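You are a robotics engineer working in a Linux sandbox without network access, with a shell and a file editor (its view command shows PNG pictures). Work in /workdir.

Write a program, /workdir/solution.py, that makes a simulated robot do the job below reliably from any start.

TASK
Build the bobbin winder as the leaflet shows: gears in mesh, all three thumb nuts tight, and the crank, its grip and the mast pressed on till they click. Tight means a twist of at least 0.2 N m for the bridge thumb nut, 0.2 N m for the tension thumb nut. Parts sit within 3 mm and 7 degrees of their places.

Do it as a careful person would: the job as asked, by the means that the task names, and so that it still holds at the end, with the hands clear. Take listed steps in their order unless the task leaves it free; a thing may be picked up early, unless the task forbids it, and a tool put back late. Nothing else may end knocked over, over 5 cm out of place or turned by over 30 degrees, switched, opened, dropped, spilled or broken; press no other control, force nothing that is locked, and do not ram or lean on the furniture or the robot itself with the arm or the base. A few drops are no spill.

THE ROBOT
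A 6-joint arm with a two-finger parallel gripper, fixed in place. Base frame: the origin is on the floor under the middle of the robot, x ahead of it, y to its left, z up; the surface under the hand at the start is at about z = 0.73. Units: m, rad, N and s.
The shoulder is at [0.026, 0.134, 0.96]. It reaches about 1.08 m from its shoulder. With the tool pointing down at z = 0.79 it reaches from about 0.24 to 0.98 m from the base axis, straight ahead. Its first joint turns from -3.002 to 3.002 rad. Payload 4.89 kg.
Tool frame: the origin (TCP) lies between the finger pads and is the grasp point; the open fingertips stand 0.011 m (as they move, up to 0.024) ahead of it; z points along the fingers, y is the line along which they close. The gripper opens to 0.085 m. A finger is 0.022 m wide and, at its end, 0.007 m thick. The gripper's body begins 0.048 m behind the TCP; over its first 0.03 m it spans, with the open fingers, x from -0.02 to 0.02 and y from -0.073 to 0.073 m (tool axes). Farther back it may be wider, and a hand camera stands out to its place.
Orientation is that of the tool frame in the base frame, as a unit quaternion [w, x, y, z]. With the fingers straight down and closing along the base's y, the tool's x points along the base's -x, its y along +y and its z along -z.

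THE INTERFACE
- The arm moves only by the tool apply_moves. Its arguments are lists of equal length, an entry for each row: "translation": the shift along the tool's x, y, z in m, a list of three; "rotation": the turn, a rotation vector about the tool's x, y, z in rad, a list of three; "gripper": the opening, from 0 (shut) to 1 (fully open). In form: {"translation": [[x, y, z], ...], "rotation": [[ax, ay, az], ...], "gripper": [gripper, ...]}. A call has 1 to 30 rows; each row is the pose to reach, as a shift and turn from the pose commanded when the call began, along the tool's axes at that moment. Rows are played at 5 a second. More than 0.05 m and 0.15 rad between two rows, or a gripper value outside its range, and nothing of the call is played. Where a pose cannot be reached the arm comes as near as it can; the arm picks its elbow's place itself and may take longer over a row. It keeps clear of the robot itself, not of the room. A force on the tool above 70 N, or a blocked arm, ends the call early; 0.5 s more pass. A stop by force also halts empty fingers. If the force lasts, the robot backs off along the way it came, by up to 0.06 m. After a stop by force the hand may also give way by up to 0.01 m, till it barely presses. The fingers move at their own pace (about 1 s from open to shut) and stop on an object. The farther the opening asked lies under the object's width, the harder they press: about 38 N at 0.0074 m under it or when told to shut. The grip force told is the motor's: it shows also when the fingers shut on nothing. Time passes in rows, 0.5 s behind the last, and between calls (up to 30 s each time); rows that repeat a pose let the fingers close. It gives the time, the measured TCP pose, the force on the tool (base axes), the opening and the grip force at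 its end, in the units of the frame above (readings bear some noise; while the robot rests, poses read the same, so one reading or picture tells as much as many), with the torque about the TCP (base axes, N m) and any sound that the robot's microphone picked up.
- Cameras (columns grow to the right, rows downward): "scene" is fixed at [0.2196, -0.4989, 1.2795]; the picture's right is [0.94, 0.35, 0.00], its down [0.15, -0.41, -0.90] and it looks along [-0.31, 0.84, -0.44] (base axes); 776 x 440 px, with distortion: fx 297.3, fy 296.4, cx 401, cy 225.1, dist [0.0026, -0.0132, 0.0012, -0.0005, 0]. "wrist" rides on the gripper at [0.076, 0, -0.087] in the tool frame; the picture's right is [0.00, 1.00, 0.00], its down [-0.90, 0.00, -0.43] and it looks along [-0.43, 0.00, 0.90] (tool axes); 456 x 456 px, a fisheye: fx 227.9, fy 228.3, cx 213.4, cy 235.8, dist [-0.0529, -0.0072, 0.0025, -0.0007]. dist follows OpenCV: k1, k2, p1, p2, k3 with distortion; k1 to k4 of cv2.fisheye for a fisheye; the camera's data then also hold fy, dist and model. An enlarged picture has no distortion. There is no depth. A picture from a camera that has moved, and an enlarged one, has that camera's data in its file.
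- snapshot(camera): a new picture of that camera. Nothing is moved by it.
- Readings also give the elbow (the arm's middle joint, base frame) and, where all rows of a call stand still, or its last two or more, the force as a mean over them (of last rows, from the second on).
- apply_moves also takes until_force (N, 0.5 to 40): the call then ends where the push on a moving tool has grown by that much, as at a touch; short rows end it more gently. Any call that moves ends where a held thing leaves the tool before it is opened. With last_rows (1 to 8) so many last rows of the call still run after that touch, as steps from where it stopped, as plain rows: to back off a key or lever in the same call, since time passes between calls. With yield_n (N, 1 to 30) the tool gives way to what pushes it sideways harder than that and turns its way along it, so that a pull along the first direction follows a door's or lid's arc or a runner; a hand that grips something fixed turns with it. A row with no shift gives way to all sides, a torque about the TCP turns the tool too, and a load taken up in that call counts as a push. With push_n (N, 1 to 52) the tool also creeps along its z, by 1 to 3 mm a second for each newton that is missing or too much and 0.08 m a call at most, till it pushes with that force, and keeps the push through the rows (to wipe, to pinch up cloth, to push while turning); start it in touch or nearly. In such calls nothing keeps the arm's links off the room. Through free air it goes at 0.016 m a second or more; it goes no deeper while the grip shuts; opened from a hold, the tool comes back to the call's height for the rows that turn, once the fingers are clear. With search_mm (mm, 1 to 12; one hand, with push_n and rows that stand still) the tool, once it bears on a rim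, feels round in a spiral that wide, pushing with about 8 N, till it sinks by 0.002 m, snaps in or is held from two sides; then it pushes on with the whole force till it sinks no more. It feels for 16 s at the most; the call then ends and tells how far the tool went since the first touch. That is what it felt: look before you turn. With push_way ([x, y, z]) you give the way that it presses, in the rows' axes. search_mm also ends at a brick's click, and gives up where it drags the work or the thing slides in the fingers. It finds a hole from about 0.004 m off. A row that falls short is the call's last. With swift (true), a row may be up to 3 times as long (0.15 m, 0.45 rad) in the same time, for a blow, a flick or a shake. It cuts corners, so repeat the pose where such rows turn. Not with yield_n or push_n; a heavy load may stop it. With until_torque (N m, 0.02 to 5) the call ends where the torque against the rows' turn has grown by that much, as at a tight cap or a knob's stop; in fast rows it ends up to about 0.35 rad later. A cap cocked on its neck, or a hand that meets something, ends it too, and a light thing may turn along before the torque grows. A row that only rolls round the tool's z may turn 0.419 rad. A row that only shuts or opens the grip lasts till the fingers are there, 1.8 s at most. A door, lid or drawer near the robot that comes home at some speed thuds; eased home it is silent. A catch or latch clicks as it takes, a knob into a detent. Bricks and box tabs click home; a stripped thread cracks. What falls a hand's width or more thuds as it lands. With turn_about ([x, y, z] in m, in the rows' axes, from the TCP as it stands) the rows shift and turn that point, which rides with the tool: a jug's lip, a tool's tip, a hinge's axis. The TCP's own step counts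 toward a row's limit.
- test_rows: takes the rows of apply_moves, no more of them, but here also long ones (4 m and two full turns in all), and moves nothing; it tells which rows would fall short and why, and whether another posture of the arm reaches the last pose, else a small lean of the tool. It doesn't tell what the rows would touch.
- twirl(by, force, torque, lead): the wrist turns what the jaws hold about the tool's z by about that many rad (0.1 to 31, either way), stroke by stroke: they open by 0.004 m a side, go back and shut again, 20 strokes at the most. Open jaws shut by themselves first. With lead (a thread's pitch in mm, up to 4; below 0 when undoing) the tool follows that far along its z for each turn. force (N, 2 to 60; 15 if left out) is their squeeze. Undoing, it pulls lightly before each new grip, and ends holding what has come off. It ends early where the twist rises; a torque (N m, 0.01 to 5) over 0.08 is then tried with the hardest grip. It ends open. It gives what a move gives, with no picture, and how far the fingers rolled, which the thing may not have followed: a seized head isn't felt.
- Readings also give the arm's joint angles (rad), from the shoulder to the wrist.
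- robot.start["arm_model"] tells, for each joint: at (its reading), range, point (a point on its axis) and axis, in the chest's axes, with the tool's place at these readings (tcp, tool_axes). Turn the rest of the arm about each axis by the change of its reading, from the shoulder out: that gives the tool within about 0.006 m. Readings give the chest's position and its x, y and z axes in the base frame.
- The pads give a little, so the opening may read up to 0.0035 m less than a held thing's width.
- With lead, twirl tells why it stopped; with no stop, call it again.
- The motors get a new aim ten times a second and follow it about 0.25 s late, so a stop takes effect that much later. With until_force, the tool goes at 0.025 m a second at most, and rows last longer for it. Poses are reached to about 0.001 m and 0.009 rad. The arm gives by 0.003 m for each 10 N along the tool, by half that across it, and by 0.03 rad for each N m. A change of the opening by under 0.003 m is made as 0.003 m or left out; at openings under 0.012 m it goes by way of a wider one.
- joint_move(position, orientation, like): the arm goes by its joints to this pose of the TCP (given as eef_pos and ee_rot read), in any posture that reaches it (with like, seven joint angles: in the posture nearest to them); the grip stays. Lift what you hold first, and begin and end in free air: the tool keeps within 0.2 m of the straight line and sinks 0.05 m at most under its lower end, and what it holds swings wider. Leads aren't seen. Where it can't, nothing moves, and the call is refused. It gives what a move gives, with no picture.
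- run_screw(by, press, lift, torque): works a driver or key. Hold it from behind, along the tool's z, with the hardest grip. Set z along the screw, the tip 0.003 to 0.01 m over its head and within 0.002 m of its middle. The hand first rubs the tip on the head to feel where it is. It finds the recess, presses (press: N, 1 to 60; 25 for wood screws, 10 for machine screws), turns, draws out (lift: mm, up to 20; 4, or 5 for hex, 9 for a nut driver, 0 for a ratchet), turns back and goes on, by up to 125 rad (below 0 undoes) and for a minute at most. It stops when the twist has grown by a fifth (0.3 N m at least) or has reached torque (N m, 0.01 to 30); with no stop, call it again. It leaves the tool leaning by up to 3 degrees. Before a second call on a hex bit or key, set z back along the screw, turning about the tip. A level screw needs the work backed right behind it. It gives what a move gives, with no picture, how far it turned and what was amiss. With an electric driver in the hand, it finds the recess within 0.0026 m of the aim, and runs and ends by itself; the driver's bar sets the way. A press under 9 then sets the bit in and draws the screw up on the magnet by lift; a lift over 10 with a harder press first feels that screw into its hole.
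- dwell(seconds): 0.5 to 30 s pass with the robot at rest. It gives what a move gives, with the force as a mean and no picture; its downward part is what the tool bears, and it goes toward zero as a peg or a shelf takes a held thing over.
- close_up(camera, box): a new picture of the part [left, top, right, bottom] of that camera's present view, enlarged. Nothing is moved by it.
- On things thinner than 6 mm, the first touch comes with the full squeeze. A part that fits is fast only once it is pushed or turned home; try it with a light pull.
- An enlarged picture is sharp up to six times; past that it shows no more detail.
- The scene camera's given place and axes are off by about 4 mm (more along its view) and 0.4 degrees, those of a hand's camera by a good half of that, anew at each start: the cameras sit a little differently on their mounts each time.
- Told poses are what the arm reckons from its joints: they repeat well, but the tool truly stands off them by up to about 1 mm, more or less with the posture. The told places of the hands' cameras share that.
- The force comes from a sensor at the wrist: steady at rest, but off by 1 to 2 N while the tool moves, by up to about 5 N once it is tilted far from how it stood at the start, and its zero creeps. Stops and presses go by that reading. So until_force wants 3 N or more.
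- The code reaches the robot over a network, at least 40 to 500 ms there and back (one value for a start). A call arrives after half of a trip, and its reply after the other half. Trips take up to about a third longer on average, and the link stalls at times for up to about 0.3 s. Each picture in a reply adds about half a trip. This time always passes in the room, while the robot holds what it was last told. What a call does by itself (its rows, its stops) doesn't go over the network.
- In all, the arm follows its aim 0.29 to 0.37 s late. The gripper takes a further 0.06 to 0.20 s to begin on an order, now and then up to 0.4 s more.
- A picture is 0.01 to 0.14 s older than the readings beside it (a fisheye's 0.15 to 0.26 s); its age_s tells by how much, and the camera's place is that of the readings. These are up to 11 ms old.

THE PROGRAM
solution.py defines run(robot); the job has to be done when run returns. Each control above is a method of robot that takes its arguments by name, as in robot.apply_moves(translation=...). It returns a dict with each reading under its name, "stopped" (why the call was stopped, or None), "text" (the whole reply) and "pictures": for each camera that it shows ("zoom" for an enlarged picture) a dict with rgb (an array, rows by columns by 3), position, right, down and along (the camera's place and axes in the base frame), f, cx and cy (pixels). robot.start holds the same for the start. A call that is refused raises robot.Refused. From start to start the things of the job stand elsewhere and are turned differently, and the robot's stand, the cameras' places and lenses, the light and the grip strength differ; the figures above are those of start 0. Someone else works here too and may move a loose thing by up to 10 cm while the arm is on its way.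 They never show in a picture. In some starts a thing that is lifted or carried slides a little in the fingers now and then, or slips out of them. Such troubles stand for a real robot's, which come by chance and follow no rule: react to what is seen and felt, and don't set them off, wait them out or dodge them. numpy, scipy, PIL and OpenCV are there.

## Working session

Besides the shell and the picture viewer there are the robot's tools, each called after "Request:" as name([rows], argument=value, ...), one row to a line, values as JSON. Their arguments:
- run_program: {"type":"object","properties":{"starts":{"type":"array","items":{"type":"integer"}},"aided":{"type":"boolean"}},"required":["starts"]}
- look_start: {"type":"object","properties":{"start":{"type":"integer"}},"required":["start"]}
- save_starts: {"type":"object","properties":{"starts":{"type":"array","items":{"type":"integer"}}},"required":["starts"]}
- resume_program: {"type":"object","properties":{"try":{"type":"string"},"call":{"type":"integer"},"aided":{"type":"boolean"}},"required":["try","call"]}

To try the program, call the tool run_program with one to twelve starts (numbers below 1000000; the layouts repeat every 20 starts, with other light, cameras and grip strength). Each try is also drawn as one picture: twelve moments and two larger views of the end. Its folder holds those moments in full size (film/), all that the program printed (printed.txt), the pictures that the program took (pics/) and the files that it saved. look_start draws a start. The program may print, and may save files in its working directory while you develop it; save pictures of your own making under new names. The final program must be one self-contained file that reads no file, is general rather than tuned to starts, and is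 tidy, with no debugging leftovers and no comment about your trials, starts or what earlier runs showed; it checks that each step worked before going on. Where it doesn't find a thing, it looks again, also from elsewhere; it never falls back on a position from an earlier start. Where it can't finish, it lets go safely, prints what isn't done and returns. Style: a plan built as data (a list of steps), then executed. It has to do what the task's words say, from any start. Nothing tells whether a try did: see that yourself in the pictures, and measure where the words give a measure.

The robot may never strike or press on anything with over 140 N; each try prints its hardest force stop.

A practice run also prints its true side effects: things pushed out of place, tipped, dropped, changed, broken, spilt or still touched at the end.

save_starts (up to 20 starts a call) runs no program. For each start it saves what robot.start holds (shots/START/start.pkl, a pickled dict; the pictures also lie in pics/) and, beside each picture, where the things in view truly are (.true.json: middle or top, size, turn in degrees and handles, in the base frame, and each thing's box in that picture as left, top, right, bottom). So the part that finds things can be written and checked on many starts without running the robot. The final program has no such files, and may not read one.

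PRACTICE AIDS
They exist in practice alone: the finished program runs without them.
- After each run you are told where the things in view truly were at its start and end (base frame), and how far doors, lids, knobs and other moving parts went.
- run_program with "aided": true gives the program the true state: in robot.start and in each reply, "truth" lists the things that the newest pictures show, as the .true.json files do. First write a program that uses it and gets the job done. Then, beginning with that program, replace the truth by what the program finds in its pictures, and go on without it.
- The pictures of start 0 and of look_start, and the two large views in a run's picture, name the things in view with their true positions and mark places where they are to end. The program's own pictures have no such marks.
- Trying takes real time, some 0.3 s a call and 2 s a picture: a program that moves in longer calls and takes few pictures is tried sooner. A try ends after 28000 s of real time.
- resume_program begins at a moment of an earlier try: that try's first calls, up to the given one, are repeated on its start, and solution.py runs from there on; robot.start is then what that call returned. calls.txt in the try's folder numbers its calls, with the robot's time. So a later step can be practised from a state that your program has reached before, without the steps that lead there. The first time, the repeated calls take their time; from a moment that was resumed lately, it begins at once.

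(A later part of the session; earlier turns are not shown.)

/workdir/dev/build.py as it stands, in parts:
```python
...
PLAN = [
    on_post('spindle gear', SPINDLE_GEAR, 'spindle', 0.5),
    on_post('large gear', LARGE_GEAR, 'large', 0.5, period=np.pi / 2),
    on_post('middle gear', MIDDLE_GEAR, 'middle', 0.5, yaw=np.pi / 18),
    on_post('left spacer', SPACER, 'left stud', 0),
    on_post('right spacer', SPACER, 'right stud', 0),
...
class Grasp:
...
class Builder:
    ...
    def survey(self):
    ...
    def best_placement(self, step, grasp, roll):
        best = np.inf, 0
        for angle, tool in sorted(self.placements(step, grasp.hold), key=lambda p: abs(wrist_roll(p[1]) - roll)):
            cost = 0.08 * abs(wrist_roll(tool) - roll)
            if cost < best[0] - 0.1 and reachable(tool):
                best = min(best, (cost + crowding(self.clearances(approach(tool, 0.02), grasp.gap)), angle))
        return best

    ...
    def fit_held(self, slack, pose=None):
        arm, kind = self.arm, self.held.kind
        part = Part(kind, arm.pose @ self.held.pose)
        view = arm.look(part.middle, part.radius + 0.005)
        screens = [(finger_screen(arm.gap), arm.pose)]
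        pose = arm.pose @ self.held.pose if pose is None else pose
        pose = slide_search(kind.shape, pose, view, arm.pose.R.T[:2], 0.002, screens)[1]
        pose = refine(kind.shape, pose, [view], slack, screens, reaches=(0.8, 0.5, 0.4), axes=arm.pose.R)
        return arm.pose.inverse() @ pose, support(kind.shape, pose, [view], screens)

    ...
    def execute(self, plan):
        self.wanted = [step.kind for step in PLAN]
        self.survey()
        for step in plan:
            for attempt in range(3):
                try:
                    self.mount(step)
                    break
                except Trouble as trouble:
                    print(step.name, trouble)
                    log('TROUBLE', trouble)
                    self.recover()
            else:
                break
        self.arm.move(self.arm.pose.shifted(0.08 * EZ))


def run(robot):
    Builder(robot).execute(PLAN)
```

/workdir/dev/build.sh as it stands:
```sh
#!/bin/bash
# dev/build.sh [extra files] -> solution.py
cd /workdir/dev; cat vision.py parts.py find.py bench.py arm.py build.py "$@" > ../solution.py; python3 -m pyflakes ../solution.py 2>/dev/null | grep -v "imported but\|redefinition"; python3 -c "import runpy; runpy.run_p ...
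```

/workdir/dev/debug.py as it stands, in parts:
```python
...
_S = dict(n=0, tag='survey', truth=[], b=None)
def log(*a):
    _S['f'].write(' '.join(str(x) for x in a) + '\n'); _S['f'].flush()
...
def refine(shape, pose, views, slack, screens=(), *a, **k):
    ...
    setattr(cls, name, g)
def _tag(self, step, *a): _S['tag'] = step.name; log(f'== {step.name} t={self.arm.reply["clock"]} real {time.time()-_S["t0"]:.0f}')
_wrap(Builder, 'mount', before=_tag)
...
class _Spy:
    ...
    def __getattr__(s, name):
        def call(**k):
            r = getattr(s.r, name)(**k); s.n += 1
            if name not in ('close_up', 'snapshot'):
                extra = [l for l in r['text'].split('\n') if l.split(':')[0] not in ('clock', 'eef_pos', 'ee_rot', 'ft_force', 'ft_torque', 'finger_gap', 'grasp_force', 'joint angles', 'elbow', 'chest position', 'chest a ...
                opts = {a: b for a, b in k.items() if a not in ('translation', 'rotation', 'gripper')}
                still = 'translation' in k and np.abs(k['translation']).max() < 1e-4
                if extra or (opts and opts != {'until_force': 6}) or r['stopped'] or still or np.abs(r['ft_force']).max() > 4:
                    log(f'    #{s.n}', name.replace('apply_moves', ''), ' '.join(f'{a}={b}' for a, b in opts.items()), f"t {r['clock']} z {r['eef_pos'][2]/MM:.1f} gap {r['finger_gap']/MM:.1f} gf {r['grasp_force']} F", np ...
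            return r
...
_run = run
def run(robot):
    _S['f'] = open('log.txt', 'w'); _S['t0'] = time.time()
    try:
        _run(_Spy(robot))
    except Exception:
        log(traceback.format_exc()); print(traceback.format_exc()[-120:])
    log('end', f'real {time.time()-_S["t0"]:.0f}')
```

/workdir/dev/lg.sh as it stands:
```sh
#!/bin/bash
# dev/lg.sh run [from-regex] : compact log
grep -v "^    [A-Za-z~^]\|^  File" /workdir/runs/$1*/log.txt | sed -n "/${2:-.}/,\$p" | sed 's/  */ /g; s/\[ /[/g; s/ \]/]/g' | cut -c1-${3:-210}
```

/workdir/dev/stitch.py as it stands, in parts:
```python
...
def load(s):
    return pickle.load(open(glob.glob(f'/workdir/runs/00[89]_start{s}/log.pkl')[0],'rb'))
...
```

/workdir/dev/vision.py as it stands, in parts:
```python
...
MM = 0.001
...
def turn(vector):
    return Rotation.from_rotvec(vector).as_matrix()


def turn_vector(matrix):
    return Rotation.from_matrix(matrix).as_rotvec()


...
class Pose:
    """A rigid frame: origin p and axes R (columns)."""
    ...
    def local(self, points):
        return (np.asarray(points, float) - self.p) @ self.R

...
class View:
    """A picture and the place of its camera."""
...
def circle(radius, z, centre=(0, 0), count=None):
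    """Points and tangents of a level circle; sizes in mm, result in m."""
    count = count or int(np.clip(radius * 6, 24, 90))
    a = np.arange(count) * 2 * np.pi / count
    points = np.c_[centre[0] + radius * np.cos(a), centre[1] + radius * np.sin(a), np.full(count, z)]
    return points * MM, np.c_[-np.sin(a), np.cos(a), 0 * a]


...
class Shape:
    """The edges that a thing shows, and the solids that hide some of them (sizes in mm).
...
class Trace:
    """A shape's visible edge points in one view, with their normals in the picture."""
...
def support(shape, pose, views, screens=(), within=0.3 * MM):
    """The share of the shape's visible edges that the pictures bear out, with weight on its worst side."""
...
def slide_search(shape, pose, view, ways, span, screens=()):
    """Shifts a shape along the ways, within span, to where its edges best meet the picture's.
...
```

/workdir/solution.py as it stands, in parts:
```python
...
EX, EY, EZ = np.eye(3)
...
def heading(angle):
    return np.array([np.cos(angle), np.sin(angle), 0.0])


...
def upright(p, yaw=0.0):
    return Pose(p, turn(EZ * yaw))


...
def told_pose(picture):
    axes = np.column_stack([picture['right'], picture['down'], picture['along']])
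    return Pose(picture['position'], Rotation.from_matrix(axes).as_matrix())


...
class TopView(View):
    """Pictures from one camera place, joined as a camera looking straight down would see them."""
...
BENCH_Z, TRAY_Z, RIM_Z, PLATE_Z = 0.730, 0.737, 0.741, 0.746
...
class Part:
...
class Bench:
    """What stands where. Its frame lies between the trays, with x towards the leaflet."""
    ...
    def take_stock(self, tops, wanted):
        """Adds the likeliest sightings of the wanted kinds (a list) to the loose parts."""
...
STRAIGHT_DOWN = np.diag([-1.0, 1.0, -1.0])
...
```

```bash
cd /workdir; cat > dev/fitlib.py <<'E'
"""offline access to fits.pkl"""
import runpy, pickle, glob, numpy as np, cv2, sys, subprocess
src = ''.join(open(f'/workdir/dev/{n}.py').read() for n in 'vision parts find bench arm build'.split())
exec(compile(src, 'sol', 'exec'), globals())
np.set_printoptions(precision=2, suppress=True, linewidth=200)
def mkview(im, lens, p, R):
    v = View.__new__(View); v.image = im.astype(np.float32); v.lens = lens; v.pose = Pose(p, R); v.size = np.array(im.shape[1::-1]); return v
def mkshape(n):
    if isinstance(n, str):
        g = globals()[n]; return getattr(g, 'shape', g)
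    return Shape(blocks=n)
def fits(run):
    out = []
    with open(glob.glob(f'/workdir/runs/{run}*/fits.pkl')[0], 'rb') as f:
        while True:
            try: d = pickle.load(f)
            except EOFError: return out
            d['views'] = [mkview(*v) for v in d['views']]
            d['name'] = d['shape']; d['shape'] = mkshape(d['shape'])
            d['screens'] = [(mkshape(n), Pose(p, R)) for n, p, R in d['screens']]
            d['start'], d['out'] = Pose(*d['start']), Pose(*d['out'])
            out.append(d)
def draw(view, bodies, screens=(), k=2):
    im = cv2.resize(view.image.clip(0, 255).astype('u1'), None, fx=k, fy=k, interpolation=cv2.INTER_CUBIC)
    for shape, pose in bodies:
        for q in Trace(view, shape, pose, screens).pixels:
            cv2.circle(im, (int((q[0] + .5) * k), int((q[1] + .5) * k)), 1, (255, 0, 255), -1)
    return im[..., ::-1]
def mont(ims, n, path='/workdir/tmp/a.png', width=1700):
    h, w = ims[0].shape[:2]; ims = [cv2.resize(i, (w, h)) for i in ims]
    while len(ims) % n: ims.append(ims[0] * 0)
    m = np.vstack([np.hstack(ims[i:i + n]) for i in range(0, len(ims), n)])
    f = min(1, width / m.shape[1], 1500 / m.shape[0]); cv2.imwrite(path, cv2.resize(m, None, fx=f, fy=f, interpolation=cv2.INTER_AREA))
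E
cat > tmp/sl.py <<'E'
exec(open('/workdir/dev/fitlib.py').read())
F = {d['fn']: d for d in fits('016')}
ims=[]
for fn in ('o013', 'o015'):
    d = F[fn]; v = d['views'][0]; ax = d['axes']; best=[]
    for ry in np.radians([-6,-3,0,3,6]):
      for rz in np.radians([-3,0,3]):
        p0 = Pose(d['start'].p, turn(ax[:,1]*ry+ax[:,2]*rz) @ d['start'].R)
        p = slide_search(d['shape'], p0, v, ax.T[:2], 0.004, d['screens'])[1]
        p = refine(d['shape'], p, [v], np.array([5,5,5,100,100,100])*MM, d['screens'], axes=ax, reaches=(1.5,1,.6,.4,.4))
        best.append((support(d['shape'], p, [v], d['screens']), p))
    s, p = max(best, key=lambda t: t[0])
    tool = d['screens'][0][1]
    print(fn, s, tool.local(p.p)/MM, tool.local(d['start'].p)/MM, np.degrees(turn_vector(p.R @ d['start'].R.T) @ ax))
    ims.append(draw(v, [(d['shape'], p)], d['screens']))
mont(ims, 2)
E
python3 tmp/sl.py
```

```text
o013 0.6479047350281764 [ 0.17 -0.02 36.08] [ 0.22  0.09 36.02] [0.04 0.11 0.04]
o015 0.6253370970186654 [ 0.1  -0.05 36.11] [-0.78  1.84 36.02] [ 0.1  -0.05  3.27]
```

```bash
cd /workdir; python3 - <<'E'
s = open('dev/debug.py').read()
s = s.replace('''def _tag(self, step, *a): _S['tag'] = step.name;''', '''import io, base64
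def _globals(): return {id(v): n for n, v in globals().items() if isinstance(v, (type, Kind, Shape)) and not n.startswith('_') and getattr(v, '__module__', None) == Pose.__module__}
def _freeze(o):
    names = _globals(); f = io.BytesIO(); p = pickle.Pickler(f)
    p.persistent_id = lambda v: 'robot' if isinstance(v, _Spy) else ('step', PLAN.index(v)) if isinstance(v, Step) and v in PLAN else names.get(id(v))
    p.dump(o); return f.getvalue()
def _thaw(data, robot):
    u = pickle.Unpickler(io.BytesIO(data))
    u.persistent_load = lambda n: robot if n == 'robot' else PLAN[n[1]] if isinstance(n, tuple) else globals()[n]
    return u.load()
def _bare(r): return {k: ({c: {a: b for a, b in p.items() if a != 'rgb'} for c, p in v.items()} if k == 'pictures' else v) for k, v in r.items()}
def _snap(self, step):
    self.arm.reply = _bare(self.arm.reply)
    open(f'state_{self.arm.robot.n}.pkl', 'wb').write(_freeze(self))
def _tag(self, step, *a): _snap(self, step); _S['tag'] = step.name;''')
s = s.replace('''log(f'== {step.name} t=''', '''log(f'== {step.name} #{self.arm.robot.n} t=''')
s = s.replace('''r = getattr(s.r, name)(**k); s.n += 1
''', '''r = getattr(s.r, name)(**k); s.n += 1
            with open('replies.pkl', 'ab') as f: pickle.dump((s.n, name, k, _bare(r)), f)
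''')
s = s.replace('''        _run(_Spy(robot))
''', '''        spy = _Spy(robot)
        if '_RESUME' in globals():
            b = _thaw(base64.b64decode(_RESUME[1]), spy); spy.n = _RESUME[0]
            if '_experiment' in globals(): _experiment(b)
            else: b.execute([s for s in PLAN if s.name not in b.bench.mounted][:globals().get('_COUNT', 99)])
        else:
            _run(spy)
''')
open('dev/debug.py','w').write(s)
s = open('dev/build.py').read()
s = s.replace('''        self.wanted = [step.kind for step in PLAN]
        self.survey()
        for step in plan:''', '''        for step in plan:''')
s = s.replace('''    Builder(robot).execute(PLAN)''', '''    builder = Builder(robot)
    builder.wanted = [step.kind for step in PLAN]
    builder.survey()
    builder.execute(PLAN)''')
s = s.replace('''        pose = slide_search(kind.shape, pose, view, arm.pose.R.T[:2], 0.002, screens)[1]
        pose = refine(kind.shape, pose, [view], slack, screens, reaches=(0.8, 0.5, 0.4), axes=arm.pose.R)
''', '''        turns = np.arange(-2, 3) * min(kind.period / 5, 0.04) if kind.period else [0]
        pose = max((slide_search(kind.shape, pose @ upright((0, 0, 0), a), view, arm.pose.R.T[:2], 0.002, screens)
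                    for a in turns), key=lambda t: t[0])[1]
        pose = refine(kind.shape, pose, [view], slack, screens, reaches=(0.8, 0.5, 0.4), axes=arm.pose.R)
''')
open('dev/build.py','w').write(s)
E
cat > dev/resume.sh <<'E'
#!/bin/bash
# dev/resume.sh RUN CALL [count] [extra file] : solution.py that resumes from that state
cd /workdir; dev/build.sh debug.py $4
python3 - <<P >> solution.py
import base64, glob
print('_RESUME = ($2, %r)' % base64.b64encode(open(glob.glob('runs/$1*/state_$2.pkl')[0], 'rb').read()).decode())
print('_COUNT = ${3:-99}')
P
E
chmod +x dev/resume.sh
cat > tmp/st.py <<'E'
exec(open('/workdir/dev/fitlib.py').read())
import json
def load(f):
    pic = json.load(open(f[:-3]+'json')); pic['rgb'] = cv2.imread(f)[..., ::-1]; return pic
pic = load('/workdir/runs/016_start2/pics/002_wrist.png'); yaw=np.pi/4; bal=(1.14,1.22,1.3)
b = Bench(TopView([View(pic, told_pose(pic), bal)], heading(yaw) * 0.636 + TRAY_Z * EZ, 0.7, 0.0025, yaw - np.pi / 2))
b.base = upright((.43666,.37616,.746), np.radians(74.5))
err = Pose(np.array([-.55,-1.84,-2.08])*MM, turn(np.array([.29,-.27,-1.51])*MM))
fs = sorted(glob.glob('/workdir/runs/016_start2/pics/*zoom.png'))[13:31]
tops=[]
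for i,t in enumerate(b.trays):
    c = (t.pose.p + 0.03*b.frame.R[:,0])*(1,1,0)+PLATE_Z*EZ
    tops.append(TopView([View(p, told_pose(p)@err, bal) for p in map(load, fs[9*i:9*i+9])], c, .24, .24/3/150, b.frame.yaw))
b.take_stock(tops, [s.kind for s in PLAN])
for p in b.loose[-4:]: print(p.kind.name, p.score, b.base.local(p.pose.p)/MM)
E
python3 tmp/st.py
```

```text
black thumb nut 0.4647581956929442 [261.91 327.81 -12.35]
spacer 0.4718513186094578 [ -59.59 -156.42  -16.  ]
spacer 0.4321686071298101 [-229.81 -160.37   -9.  ]
crank grip 0.31847064933732877 [-307.46 -312.02   -7.53]
```

```bash
cd /workdir; cat >> tmp/st.py <<'E'
for p in b.loose: print(p.kind.name, round(p.score,2), b.base.local(p.pose.p)/MM, end='; ')
B = Builder.__new__(Builder); B.bench = b
for s in PLAN[:4]:
    b.mounted[s.name] = Part(s.kind, upright(np.array(s.place)*MM + [0,0,0.0007], s.yaw))
g = Grasp(Pose((0,0,0.02792), STRAIGHT_DOWN), 0.026, 0)
print(B.best_placement(PLAN[4], g, 0.3))
E
python3 tmp/st.py; diff <(sed -n '/def best_placement/,/return best/p' runs/016_start2/solution.py) <(sed -n '/def best_placement/,/return best/p' dev/build.py); cat runs/016_start2/printed.txt
```

```text
black thumb nut 0.4647581956929442 [261.91 327.81 -12.35]
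spacer 0.4718513186094578 [ -59.59 -156.42  -16.  ]
spacer 0.4321686071298101 [-229.81 -160.37   -9.  ]
crank grip 0.31847064933732877 [-307.46 -312.02   -7.53]
bridge 0.8 [-110.35 -204.83   -1.02]; cone holder 0.89 [197.53 298.75  -9.  ]; middle gear 0.88 [-195.41 -264.2    -9.  ]; thread mast 0.65 [224.69 168.6   -9.  ]; large gear 0.7 [ -75.06 -319.     -9.  ]; spindle gear 0.8 [-199.05 -323.17   -9.  ]; crank 0.7 [-234.01 -200.97   -9.06]; tension disc 0.87 [108.85 280.08  -1.  ]; tension disc 0.84 [ 73.46 217.38  -1.  ]; spring 0.75 [205.9  207.79  -9.  ]; bobbin 0.72 [127.34 215.45  -9.  ]; felt 0.61 [144.21 342.72  -1.  ]; thread cone 0.41 [322.35  96.23 -16.  ]; black thumb nut 0.56 [ -86.99 -415.54   -9.  ]; brass thumb nut 0.55 [ 85.9  375.68  -9.  ]; black thumb nut 0.46 [261.91 327.81 -12.35]; spacer 0.47 [ -59.59 -156.42  -16.  ]; spacer 0.43 [-229.81 -160.37   -9.  ]; crank grip 0.32 [-307.46 -312.02   -7.53]; (0.5521396292800103, np.float64(0.0))
right spacer there is no room to mount the right spacer
right spacer there is no room to mount the right spacer
right spacer there is no room to mount the right spacer
```

```bash
cd /workdir; dev/build.sh debug.py
```

```text
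(no output)
```

Request:
run_program(starts=[2,3])

```text
start 2: the program ran to its end; ended at 866 s after 232 calls; force stops 0; side effects: none; picture: runs/017_start2/film.png
truly, at the start (base frame, m): winder base middle [0.436, 0.374, 0.765], turned 74.0 degrees; large gear middle [0.724, 0.219, 0.762], turned -43.0 degrees; middle gear middle [0.639, 0.117, 0.748], turned -112.0 degrees; spindle gear middle [0.695, 0.098, 0.755], turned -126.0 degrees; bridge spacer middle [0.571, 0.277, 0.737], turned -145.0 degrees; bridge spacer middle [0.53, 0.112, 0.744], turned 169.0 degrees; gear bridge middle [0.605, 0.215, 0.748], turned 47.0 degrees; bare steel bobbin middle [0.263, 0.557, 0.743], turned 87.0 degrees; tension disc middle [0.196, 0.556, 0.747], turned -45.0 degrees; tension disc middle [0.247, 0.506, 0.747], turned -45.0 degrees; tension felt middle [0.145, 0.607, 0.747], turned -45.0 degrees; tension spring middle [0.291, 0.631, 0.744], turned 35.0 degrees; cone holder middle [0.202, 0.647, 0.753], turned -45.0 degrees; small thread cone middle [0.431, 0.714, 0.769], turned 29.0 degrees; bridge thumb nut middle [0.814, 0.181, 0.744], turned 32.0 degrees; bridge thumb nut middle [0.188, 0.719, 0.74], turned 75.0 degrees
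truly, at the end (base frame, m): winder base middle [0.436, 0.374, 0.765], turned 74.0 degrees; large gear middle [0.456, 0.444, 0.772], turned 24.0 degrees; middle gear middle [0.442, 0.392, 0.758], turned -82.0 degrees; spindle gear middle [0.433, 0.363, 0.765], turned -85.0 degrees; gear bridge middle [0.448, 0.413, 0.763], turned 74.0 degrees; bare steel bobbin middle [0.263, 0.557, 0.743], turned 87.0 degrees; tension disc middle [0.196, 0.556, 0.747], turned -45.0 degrees; tension disc middle [0.247, 0.506, 0.747], turned -45.0 degrees; tension felt middle [0.145, 0.607, 0.747], turned -45.0 degrees; tension spring middle [0.291, 0.631, 0.744], turned 35.0 degrees; cone holder middle [0.202, 0.647, 0.753], turned -45.0 degrees; small thread cone middle [0.431, 0.714, 0.769], turned 29.0 degrees; bridge thumb nut middle [0.424, 0.33, 0.773], turned -41.0 degrees; bridge thumb nut middle [0.471, 0.498, 0.773], turned 22.0 degrees; winder crank middle [0.462, 0.466, 0.804], turned -103.0 degrees; crank grip middle [0.646, -0.01, 0.747], turned -45.0 degrees
bridge the arm was stopped on its way: stopped in row 1: the held thing left the tool; the commanded pose is now the measured one
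crank grip the fingers cannot get at the crank grip
crank grip the fingers cannot get at the crank grip
crank grip the fingers cannot get at the crank grip

start 3: the program ran to its end; ended at 1262 s after 403 calls; force stops 0; side effects: none; picture: runs/017_start3/film.png
truly, at the start (base frame, m): winder base middle [0.376, 0.397, 0.765], turned 145.0 degrees; large gear middle [0.705, 0.238, 0.762], turned -63.0 degrees; middle gear middle [0.606, 0.215, 0.748], turned -42.0 degrees; spindle gear middle [0.654, 0.172, 0.755], turned -42.0 degrees; bridge spacer middle [0.558, 0.175, 0.744], turned -42.0 degrees; bridge spacer middle [0.6, 0.138, 0.744], turned -42.0 degrees; gear bridge middle [0.549, 0.25, 0.748], turned 48.0 degrees; bare steel bobbin middle [0.03, 0.594, 0.743], turned -115.0 degrees; tension disc middle [0.161, 0.592, 0.747], turned -45.0 degrees; tension disc middle [0.211, 0.541, 0.747], turned -45.0 degrees; tension felt middle [0.11, 0.643, 0.747], turned -45.0 degrees; tension spring middle [0.186, 0.786, 0.737], turned 91.0 degrees; cone holder middle [0.196, 0.651, 0.753], turned -94.0 degrees; small thread cone middle [0.325, 0.752, 0.769], turned -1.0 degrees; bridge thumb nut middle [0.602, 0.067, 0.744], turned 75.0 degrees; bridge thumb nut middle [0.113, 0.556, 0.744], turned 112.0 degrees
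truly, at the end (base frame, m): winder base middle [0.375, 0.396, 0.765], turned 145.0 degrees; large gear middle [0.316, 0.437, 0.772], turned -24.0 degrees; middle gear middle [0.361, 0.407, 0.758], turned -33.0 degrees; spindle gear middle [0.385, 0.39, 0.765], turned -71.0 degrees; gear bridge middle [0.342, 0.42, 0.763], turned 145.0 degrees; bare steel bobbin middle [0.385, 0.39, 0.783], turned -160.0 degrees; tension disc middle [0.48, 0.373, 0.762], turned -96.0 degrees; tension disc middle [0.48, 0.373, 0.767], turned -83.0 degrees; tension felt middle [0.481, 0.372, 0.758], turned -143.0 degrees; tension spring middle [0.481, 0.372, 0.776], turned 48.0 degrees; cone holder middle [0.449, 0.306, 0.762], turned -168.0 degrees; small thread cone middle [0.449, 0.307, 0.789], turned -44.0 degrees; bridge thumb nut middle [0.413, 0.37, 0.773], turned 87.0 degrees; bridge thumb nut middle [0.27, 0.469, 0.773], turned 68.0 degrees; winder crank middle [0.297, 0.506, 0.759], turned -39.0 degrees; crank grip middle [0.228, 0.403, 0.74], turned -147.0 degrees
thread cone the arm was stopped on its way: stopped in row 5: the held thing left the tool; the commanded pose is now the measured one
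```

```bash
cd /workdir; dev/lg.sh 017_start3 "== bridge" 260 | grep -v "inspect\|sight_base"
```

```text
== bridge #120 t=217.4 real 194
 grasp [549.27 248.94 744.98] yaw 48.3 tilt 0.5 sc 0.86 cost 1.21 gap 44 pitch 0 roll -2.53 [0. 0. 21.81]
 grasp [549.43 249.78 744.96] yaw 48.3 tilt 0.5 sc 0.86 cost 1.15 gap 44 pitch 0 roll -2.53 [0. 0. 21.81]
 #126 t 232.2 z 766.5 gap 33.9 gf 43.1 F [-0.2 0.1 2.5] Tz -0.06 
 fit_held o041 d [0.25 -0.11 0.01] rot [0.06 0.16 0.01] sup [0.71] z 744.7
 fit_held o043 d [-0.53 -0.43 -0.01] rot [0.03 0.16 -0.03] sup [0.66] z 807.4
 #132 until_force=8 yield_n=2 t 246.6 z 787.6 gap 33.9 gf 42.5 F [0.1 -0.5 2.7] Tz 0.02 
 #133 until_force=8 yield_n=2 t 248.0 z 787.3 gap 33.9 gf 42.7 F [0. 0.2 0.3] Tz -0.02 STOP: stopped in row 4: touch 
 left 5.29 side [0.51 -0.39]
 #134 t 249.4 z 787.3 gap 44.2 gf 0.0 F [0.2 0.6 0.9] Tz 0.0 
 sight_mounted o044 d [0.05 -0.06 -0.49] rot [-0.2 -0.27 -0.02] sup [0.72] z 759.5
== left thumb nut #136 t=251.0 real 218
 grasp [602.22 66.32 737.] yaw 2.5 tilt 0.1 sc 0.55 cost 0.31 gap 36 pitch 0 roll -0.92 [0. 0. 29.47]
 grasp [602.57 66.84 737.] yaw -4.0 tilt 0.1 sc 0.55 cost 0.29 gap 36 pitch 0 roll -0.92 [0. 0. 29.47]
 #142 t 263.5 z 766.5 gap 25.3 gf 38.6 F [-0.3 0. 0.8] Tz -0.01 
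 fit_held o048 d [0.19 -0.12 0.] rot [-0. 0.01 -3.07] sup [0.55] z 737.0
 fit_held o050 d [-0.09 0.04 -0.] rot [0. -0.03 0.08] sup [0.6] z 792.1
 #148 until_force=8 yield_n=2 t 274.4 z 800.2 gap 25.3 gf 37.8 F [0.4 0.3 0.8] Tz 0.0 STOP: stopped in row 18: touch 
 left 4.79 side [0.53 -0.76]
 #149 twirl by=31 force=15 torque=0.3 lead=1.0 t 339.3 z 798.8 gap 38.1 gf 0.1 F [-0.2 0.2 0.4] Tz -0.02 fingers rolled: 17.279|strokes: 7
 left 3.39 side [0.63 -0.86]
 #150 twirl by=31 force=15 torque=0.3 lead=1.0 t 403.9 z 798.1 gap 38.1 gf 0.0 F [-0.3 0.3 0.1] Tz 0.01 fingers rolled: 15.708|strokes: 6
 left 2.69 side [1.33 -0.36]
 #151 twirl by=31 force=15 torque=0.3 lead=1.0 t 440.2 z 798.5 gap 38.1 gf 0.0 F [-0.1 0.1 0.6] Tz 0.01 STOP: the twist at the wrist rose to the torque asked for fingers rolled: 4.869|strokes: 4|stopped: the twist at the wrist rose to the torque asked for
 left 3.09 side [1.03 -1.06]
 #152 t 441.4 z 798.5 gap 35.2 gf 0.2 F [-0.3 0.1 0.2] Tz -0.01 
 sight_mounted o051 d [0.01 0. -0.3] rot [-0.01 0.09 -0.] sup [0.43] z 765.7
== right thumb nut #154 t=443.0 real 457
 grasp [112.44 555.37 737.] yaw 5.8 tilt 0.1 sc 0.54 cost 0.26 gap 36 pitch 0 roll -0.45 [0. 0. 29.47]
 grasp [113.2 555.89 737.] yaw 1.9 tilt 0.1 sc 0.54 cost 0.25 gap 36 pitch 0 roll -0.45 [0. 0. 29.47]
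 #160 t 455.5 z 766.1 gap 25.6 gf 35.0 F [-0.2 0.3 0.4] Tz -0.01 
 fit_held o055 d [0.07 0.03 0.] rot [0. 0.03 -2.63] sup [0.54] z 737.0
 fit_held o057 d [0.17 -0.11 0.] rot [0.01 0.03 -0.84] sup [0.53] z 792.8
 #166 until_force=8 yield_n=2 t 465.4 z 801.0 gap 25.6 gf 33.7 F [-0.1 0.1 0.6] Tz -0.02 STOP: stopped in row 17: touch 
 left 6.05 side [0.12 -0.54]
 #167 twirl by=31 force=15 torque=0.3 lead=1.0 t 531.9 z 799.1 gap 38.1 gf 0.1 F [-0.4 0.4 0.3] Tz -0.02 fingers rolled: 17.802|strokes: 7
 left 4.15 side [-0.78 -0.64]
 #168 twirl by=31 force=15 torque=0.3 lead=1.0 t 595.3 z 798.0 gap 38.1 gf 0.0 F [0. 0.4 0.5] Tz -0.01 fingers rolled: 15.708|strokes: 6
 left 3.05 side [-0.78 -0.44]
 #169 twirl by=31 force=15 torque=0.3 lead=1.0 t 631.6 z 797.0 gap 38.4 gf 0.1 F [-0.2 0.2 0.1] Tz -0.02 STOP: the twist at the wrist rose to the torque asked for fingers rolled: 4.52|strokes: 4|stopped: the twist at the wrist rose to the torque asked for
 left 2.05 side [-0.68 -0.24]
 #170 t 632.9 z 797.0 gap 35.2 gf 0.1 F [-0.2 0.4 0.1] Tz -0.03 
 sight_mounted o058 d [0.06 -0.03 -0.35] rot [-0.05 0.17 0.11] sup [0.46] z 765.6
== crank #172 t=634.5 real 722
 sight_mounted o059 d [-0.4 -0.1 0.] rot [0. 0.03 -0.01] sup [0.84] z 746.7
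 grasp [539.81 101.8 735.43] yaw 90.5 tilt 10.6 sc 0.53 cost 2.56 gap 33 pitch 0 roll 1.63 [4. 0. 30.65]
 grasp [541.9 102.34 734.62] yaw 90.3 tilt 3.1 sc 0.53 cost 1.27 gap 33 pitch 0 roll 1.65 [4. 0. 27.65]
 #180 t 650.0 z 763.1 gap 24.0 gf 35.3 F [-1. 0.8 0.7] Tz -0.02 
 fit_held o063 d [0.28 0.07 -0.] rot [0.03 -0.04 0.22] sup [0.44] z 735.2
 fit_held o065 d [-0.28 0.84 0.] rot [0.03 0.04 1.58] sup [0.42] z 806.7
 #186 until_force=8 yield_n=2 t 659.9 z 823.1 gap 24.0 gf 34.8 F [-0.3 0.5 0.3] Tz -0.01 STOP: stopped in row 13: touch 
 left 9.01 side [0.77 0.31]
 #187 push_n=48 t 663.7 z 802.2 gap 23.7 gf 42.8 F [-3.5 -6. 46.7] Tz -0.06 
 left -11.89 side [2.37 0.71]
 #188 t 666.2 z 802.3 gap 32.6 gf 0.1 F [-0.3 0.4 0.6] Tz 0.0 
 sight_mounted o066 d [0.05 0.11 0.2] rot [-0.14 0.19 0.34] sup [0.18] z 786.9
== crank grip #190 t=668.0 real 762
 sight_mounted o067 d [-0.76 -0.69 0.] rot [0. -0. -0.03] sup [0.19] z 786.9
 grasp [697.12 153.79 744.51] yaw -49.0 tilt 90.6 sc 0.51 cost 5.07 gap 27 pitch 60 roll 0.67 [-9.72 -0. 27.7]
 grasp [696.6 154.71 744.68] yaw -55.7 tilt 89.9 sc 0.51 cost 4.64 gap 32 pitch 60 roll 0.67 [-14.72 -0. 29.2]
 #198 t 687.4 z 765.5 gap 21.8 gf 37.7 F [-0.2 0.5 1.3] Tz -0.05 
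 fit_held o071 d [-0.35 0.19 -0.] rot [-0. -0.01 -0.69] sup [0.48] z 748.0
 set down
 #202 until_force=4 t 699.0 z 764.9 gap 21.8 gf 37.5 F [-0.1 -1.4 3.1] Tz 0.05 STOP: stopped in row 18: touch 
 #203 t 700.4 z 764.8 gap 32.3 gf 0.1 F [-0.2 -1.6 2.8] Tz 0.05 
 grasp [666.55 147.21 737.] yaw -90.0 tilt 0.0 sc 0.45 cost 0.11 gap 32 pitch 0 roll 0.76 [0. 0. 34.7]
 grasp [666.66 147.33 737.] yaw 2.7 tilt 0.0 sc 0.45 cost 0.11 gap 32 pitch 0 roll 0.76 [0. 0. 34.7]
 #210 t 715.4 z 771.4 gap 21.1 gf 34.0 F [-0.2 0.4 1.1] Tz 0.01 
 fit_held o075 d [-0.14 0.13 0.] rot [-0.02 -0.01 -0.] sup [0.59] z 737.0
 fit_held o077 d [-0.16 -0.03 -0.] rot [-0.01 -0. -0.01] sup [0.59] z 824.5
 #216 until_force=8 yield_n=2 t 727.1 z 832.9 gap 21.1 gf 33.9 F [0.5 0.7 0.1] Tz -0.01 
 left -2.93 side [0.23 -0.67]
 #217 push_n=48 t 731.0 z 806.9 gap 20.5 gf 26.2 F [-4.5 -7.7 48.8] Tz 0.08 
 left -28.93 side [1.33 0.03]
 #218 t 733.5 z 807.1 gap 32.3 gf 0.0 F [-0.1 0.7 0.] Tz -0.01 
 sight_mounted o078 d [0. 0. 0.3] rot [-0. 0.02 0.] sup [0.04] z 802.2
== felt #220 t=735.4 real 827
 grasp [109.16 642.55 745.] yaw 4.3 tilt 0.1 sc 0.66 cost 0.19 gap 36 pitch 0 roll 0.81 [0. 0. 22.97]
 grasp [109.6 642.9 745.] yaw 4.3 tilt 0.1 sc 0.66 cost 0.20 gap 36 pitch 0 roll 0.81 [0. 0. 22.97]
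 #226 t 748.0 z 767.8 gap 25.9 gf 43.1 F [0. 0.6 0.8] Tz 0.0 
 fit_held o082 d [-0.05 0.08 0.] rot [-0. 0.02 0.02] sup [0.65] z 745.0
 fit_held o084 d [-0.08 -0.1 0.] rot [0. 0.01 -0.03] sup [0.69] z 810.2
 #232 until_force=8 yield_n=2 t 762.1 z 789.5 gap 25.9 gf 42.7 F [0.1 0.5 0.3] Tz -0.01 
 #233 until_force=8 yield_n=2 t 764.7 z 778.9 gap 25.9 gf 42.9 F [-1. -0.5 4.6] Tz 0.0 
 left 0.03 side [0.74 -0.49]
 #234 t 766.7 z 778.9 gap 36.5 gf 0.0 F [-0.1 0.4 0.7] Tz -0.01 
 sight_mounted o085 d [0.34 -0.26 0.] rot [0.13 0.04 -0.] sup [0.73] z 756.0
== lower disc #236 t=768.4 real 866
 grasp [160.03 591.62 745.] yaw 0.3 tilt 0.0 sc 0.83 cost 0.17 gap 38 pitch 0 roll 0.39 [0. 0. 22.83]
 grasp [160.72 591.92 745.] yaw 0.3 tilt 0.0 sc 0.83 cost 0.18 gap 38 pitch 0 roll 0.39 [0. 0. 22.83]
 #242 t 781.9 z 768.0 gap 27.5 gf 34.1 F [0. 0.6 0.2] Tz -0.01 
 fit_held o089 d [0.14 -0.17 0.] rot [0.01 0.04 -0.01] sup [0.7] z 745.0
 fit_held o091 d [-0.14 -0.06 0.] rot [0. 0.01 0.] sup [0.65] z 809.0
 #248 until_force=8 yield_n=2 t 795.6 z 790.2 gap 27.5 gf 33.6 F [0.1 0.4 0.2] Tz -0.01 
 #249 until_force=8 yield_n=2 t 798.0 z 782.9 gap 27.5 gf 34.7 F [-0.4 0.2 1.8] Tz 0.0 STOP: stopped in row 7: touch 
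 left 0.07 side [-0.07 -0.13]
 #250 t 799.6 z 782.8 gap 38.4 gf 0.1 F [-0.3 0.3 0.3] Tz -0.01 
 sight_mounted o092 d [-0.17 0.14 -0.47] rot [0.01 -0.11 -0.] sup [0.79] z 759.5
== upper disc #252 t=801.2 real 900
 grasp [211.15 540.61 745.] yaw 3.6 tilt 0.0 sc 0.81 cost 0.32 gap 38 pitch 0 roll 0.51 [0. 0. 22.83]
 grasp [211.6 541.03 745.] yaw 3.6 tilt 0.0 sc 0.81 cost 0.30 gap 38 pitch 0 roll 0.51 [0. 0. 22.83]
 #258 t 813.1 z 767.9 gap 27.5 gf 38.6 F [0.1 0.3 1.] Tz -0.01 
 fit_held o096 d [0.2 0.07 0.] rot [0.01 0.05 2.13] sup [0.64] z 745.0
 fit_held o098 d [-0.09 -0.11 0.] rot [0.01 0.05 0.17] sup [0.64] z 809.0
 #264 until_force=8 yield_n=2 t 827.0 z 790.0 gap 27.5 gf 38.6 F [-0.2 1.1 0.4] Tz -0.01 
 #265 until_force=8 yield_n=2 t 828.8 z 787.6 gap 27.5 gf 38.5 F [-0.2 0.6 1.8] Tz 0.0 STOP: stopped in row 4: touch 
 left 0.99 side [0.3 -0.36]
 #266 t 830.2 z 787.6 gap 38.4 gf 0.0 F [-0.4 0.6 0.7] Tz 0.0 
 sight_mounted o099 d [-0.03 0.03 0.57] rot [-0.05 -0. -0.] sup [0.73] z 764.6
== spring #268 t=831.8 real 931
 grasp [185.7 785.44 730.] yaw -5.5 tilt 0.1 sc 0.52 cost 1.90 gap 24 pitch 0 roll 1.11 [5. -0. 27.97]
 grasp [186.26 785.81 730.] yaw -5.6 tilt 0.1 sc 0.52 cost 1.88 gap 24 pitch 0 roll 1.11 [5. 0. 27.97]
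 #274 t 851.0 z 758.2 gap 14.1 gf 32.2 F [0.3 0.4 0.5] Tz -0.01 
 fit_held o103 d [-0.07 0.08 -0.] rot [-0. 0.02 0.08] sup [0.68] z 730.0
 fit_held o105 d [-0.12 -0.1 -0.] rot [-0. 0.01 0.05] sup [0.7] z 810.8
 #280 until_force=8 yield_n=2 t 866.2 z 796.9 gap 14.1 gf 31.5 F [-0.1 0.6 2.1] Tz -0.01 
 #281 until_force=8 yield_n=2 t 867.6 z 796.9 gap 14.1 gf 32.2 F [0. 0.6 1.1] Tz -0.01 STOP: stopped in row 2: touch 
 left 1.05 side [0.7 -0.23]
 #282 t 869.0 z 796.9 gap 24.0 gf 0.1 F [0.1 0.1 0.6] Tz -0.02 
 sight_mounted o106 d [0.14 0.01 0.91] rot [-0.04 0.23 -0.] sup [0.63] z 768.9
== tension thumb nut #284 t=870.7 real 975
 grasp [172.26 729.62 737.] yaw 2.8 tilt 0.0 sc 0.51 cost 0.47 gap 36 pitch 0 roll 1.12 [0. 0. 29.47]
 grasp [172.75 730.02 737.] yaw 2.8 tilt 0.0 sc 0.51 cost 0.47 gap 36 pitch 0 roll 1.12 [0. 0. 29.47]
 #290 t 885.0 z 766.2 gap 25.9 gf 42.8 F [0.1 0. 0.3] Tz -0.02 
 fit_held o110 d [0.04 0.04 0.] rot [-0.01 0.02 4.32] sup [0.63] z 737.0
 fit_held o112 d [0.27 -0.04 0.] rot [-0.01 0.02 3.22] sup [0.61] z 811.3
 #296 until_force=8 yield_n=2 t 896.4 z 819.2 gap 25.9 gf 42.4 F [0.3 0.6 0.7] Tz -0.02 STOP: stopped in row 16: touch 
 left 7.06 side [-0.01 -0.65]
 #297 twirl by=31 force=15 torque=0.3 lead=1.0 t 963.5 z 817.2 gap 38.7 gf 0.1 F [-0.1 0.1 0.2] Tz -0.03 fingers rolled: 19.373|strokes: 7
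 left 5.06 side [0.09 -0.55]
 #298 twirl by=31 force=15 torque=0.3 lead=1.0 t 1027.2 z 815.8 gap 38.7 gf 0.1 F [-0.2 0.4 -0.1] Tz -0.01 fingers rolled: 15.708|strokes: 6
 left 3.66 side [0.09 -0.15]
 #299 twirl by=31 force=15 torque=0.3 lead=1.0 t 1052.9 z 815.6 gap 39.0 gf 0.0 F [-0.2 0.8 0.2] Tz -0.01 STOP: the twist at the wrist rose to the torque asked for fingers rolled: 2.251|strokes: 3|stopped: the twist at the wrist rose to the torque asked for
 left 3.46 side [-0.21 -0.55]
 #300 t 1054.1 z 815.6 gap 36.5 gf 0.1 F [0.1 0.5 0.4] Tz -0.01 
 sight_mounted o113 d [-0.22 -0.21 1.63] rot [0.38 -0.41 0.07] sup [0.35] z 784.6
== cone holder #302 t=1055.7 real 1329
 grasp [195.6 651.09 737.] yaw -5.2 tilt 0.0 sc 0.93 cost 0.03 gap 38 pitch 0 roll -1.42 [0. 0. 39.33]
 grasp [196.09 651.37 737.] yaw -6.9 tilt 0.0 sc 0.93 cost 0.04 gap 38 pitch 0 roll -0.90 [0. 0. 39.33]
 #308 t 1070.1 z 776.4 gap 26.9 gf 34.4 F [0.1 0.4 0.6] Tz 0.0 
 fit_held o117 d [0.03 -0.03 -0.] rot [0.09 -0.01 2.25] sup [0.76] z 737.1
 fit_held o119 d [0.31 0.03 0.] rot [0.06 -0.02 -3.88] sup [0.27] z 781.4
 #314 until_force=8 yield_n=2 t 1084.2 z 788.2 gap 25.9 gf 25.3 F [-0.1 0.3 0.9] Tz 0.0 STOP: stopped in row 29: touch 
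 left 2.78 side [-0.56 0.18]
 #315 t 1085.8 z 788.2 gap 38.4 gf 0.1 F [-0.2 0.6 0.6] Tz 0.01 
 sight_mounted o120 d [-0.39 -0.33 1.5] rot [0.01 -0.24 -4.08] sup [0.64] z 747.5
== thread cone #317 t=1087.6 real 1369
 sight_mounted o121 d [0.34 -0.68 -0.] rot [0.03 0.05 0.69] sup [0.69] z 747.5
 grasp [325.36 752.3 730.] yaw -1.0 tilt 0.2 sc 0.80 cost 0.07 gap 49 pitch 0 roll -0.80 [0. 0. 72.26]
 grasp [325.6 752.18 730.] yaw -1.1 tilt 0.0 sc 0.80 cost 0.03 gap 49 pitch 0 roll -0.80 [0. 0. 72.26]
 #325 t 1104.6 z 801.7 gap 37.1 gf 25.9 F [-0.4 0.4 0.5] Tz 0.01 
 fit_held o125 d [0.1 0.27 0.] rot [-0.06 0.07 0.27] sup [0.59] z 730.1
 #328 t 1108.0 z 892.0 gap 30.4 gf 0.1 F [0.1 0.2 0.1] Tz -0.03 STOP: stopped in row 5: the held thing left the tool 
TROUBLE the arm was stopped on its way: stopped in row 5: the held thing left the tool; the commanded pose is now the measured one
== thread cone #329 t=1109.9 real 1385
 sight_mounted o126 d [0.06 0.18 -0.] rot [-0. 0.05 -3.23] sup [0.79] z 747.5
stock thread mast 0.71; bobbin 0.88; thread cone 0.61^95 [3]
 grasp [450.57 681.95 757.95] yaw 34.4 tilt 95.1 sc 0.61 cost 3.43 gap 49 pitch 60 roll 0.03 [-45.23 -0. 43.26]
 grasp [451.98 681.02 759.45] yaw 28.4 tilt 97.4 sc 0.61 cost 4.45 gap 49 pitch 60 roll 0.09 [-45.23 0. 43.26]
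 #347 t 1141.7 z 762.9 gap 38.7 gf 42.6 F [-0.3 1.1 1.8] Tz -0.1 
 fit_held o131 d [-0.21 0.45 0.] rot [-0. -0.01 -0.57] sup [0.34] z 755.8
 set down
 #352 until_force=4 t 1156.7 z 791.9 gap 38.7 gf 42.5 F [-2.1 1. -3.2] Tz -0.11 STOP: stopped in row 17: touch 
 #353 t 1158.3 z 791.9 gap 48.6 gf 0.1 F [-2.2 0.9 -2.8] Tz -0.11 
 grasp [397.96 585.47 730.] yaw 120.0 tilt 0.0 sc 0.45 cost 0.02 gap 49 pitch 0 roll -1.11 [0. 0. 72.26]
 grasp [397. 586.21 730.] yaw 121.1 tilt 0.1 sc 0.45 cost 0.03 gap 49 pitch 0 roll -1.11 [0. 0. 72.26]
 #360 t 1173.4 z 802.5 gap 38.1 gf 34.6 F [0.4 0.4 0.8] Tz 0.01 
 fit_held o135 d [0.34 -0.14 0.] rot [0.07 0.03 -2.05] sup [0.57] z 730.0
 fit_held o137 d [0.19 -0.04 0.] rot [0. 0.02 -1.3] sup [0.58] z 789.8
 #366 until_force=8 yield_n=2 t 1186.8 z 822.4 gap 38.1 gf 34.0 F [-0.7 0.6 4.3] Tz 0.0 
 left -1.47 side [0.23 0.47]
 #367 t 1188.8 z 822.5 gap 49.3 gf 0.0 F [-0.3 0.4 0.8] Tz 0.01 
 sight_mounted o138 d [-0.06 -0.04 -2.37] rot [-0.03 0.12 2.7] sup [0.62] z 749.1
== bobbin #369 t=1190.7 real 1454
 sight_mounted o139 d [-0.71 -0.28 -0.] rot [-0. -0. 0.] sup [0.86] z 746.8
 grasp [29.11 593.64 737.] yaw -5.0 tilt 0.0 sc 0.88 cost 2.08 gap 30 pitch 0 roll -1.13 [0. 0. 28.27]
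 grasp [29.81 594.04 737.] yaw -5.0 tilt 0.0 sc 0.88 cost 2.09 gap 30 pitch 0 roll -1.13 [0. 0. 28.27]
 #377 t 1211.2 z 766.1 gap 20.5 gf 43.9 F [0. -0.1 2.9] Tz 0.01 
 fit_held o143 d [-0.01 0.19 -0.] rot [0. 0.01 -0.02] sup [0.63] z 737.1
 fit_held o145 d [0.22 -0.11 0.] rot [0. 0.02 -0.03] sup [0.73] z 793.8
 #383 until_force=8 yield_n=2 t 1223.0 z 806.3 gap 20.5 gf 43.9 F [0. 0.4 0.1] Tz 0.0 STOP: stopped in row 17: touch 
 left 8.80 side [0.11 0.3]
 #384 t 1224.5 z 806.5 gap 30.1 gf 0.0 F [0.1 0.2 0.5] Tz 0.0 
 sight_mounted o146 d [0.05 0.11 -2.54] rot [-0.22 0.12 -0.01] sup [0.15] z 765.7
== thread mast #386 t=1226.2 real 1498
 grasp [298.57 673.49 737.] yaw -7.7 tilt 0.2 sc 0.71 cost 0.03 gap 22 pitch 0 roll -1.04 [0. 0. 132.49]
 grasp [298.96 673.5 737.] yaw -7.7 tilt 0.2 sc 0.71 cost 0.03 gap 22 pitch 0 roll -1.04 [0. 0. 132.49]
 #392 t 1239.0 z 869.7 gap 11.5 gf 33.4 F [-0.2 0.3 0.6] Tz 0.01 
 fit_held o150 d [0.39 0.04 -0.] rot [-0.07 0.26 1.7] sup [0.42] z 736.9
 fit_held o152 d [0.02 -0.06 -0.] rot [-0.01 0.1 0.15] sup [0.51] z 772.7
 #398 until_force=8 yield_n=2 t 1250.8 z 879.6 gap 11.5 gf 32.8 F [-0.2 0.4 1.7] Tz -0.02 STOP: stopped in row 21: touch 
 left 0.80 side [0.94 -0.1]
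 #399 push_n=48 t 1255.2 z 830.9 gap 5.1 gf 40.8 F [-12.5 -6.3 45.6] Tz -0.04 heard: snap
 left -47.90 side [1.04 -0.6]
 #400 t 1257.6 z 831.1 gap 22.1 gf 0.1 F [-0.1 0.5 1.] Tz -0.01 
 sight_mounted o153 d [-0.17 -0.39 -0.95] rot [0.34 -0.03 0.] sup [0.49] z 745.0
end real 1552
```

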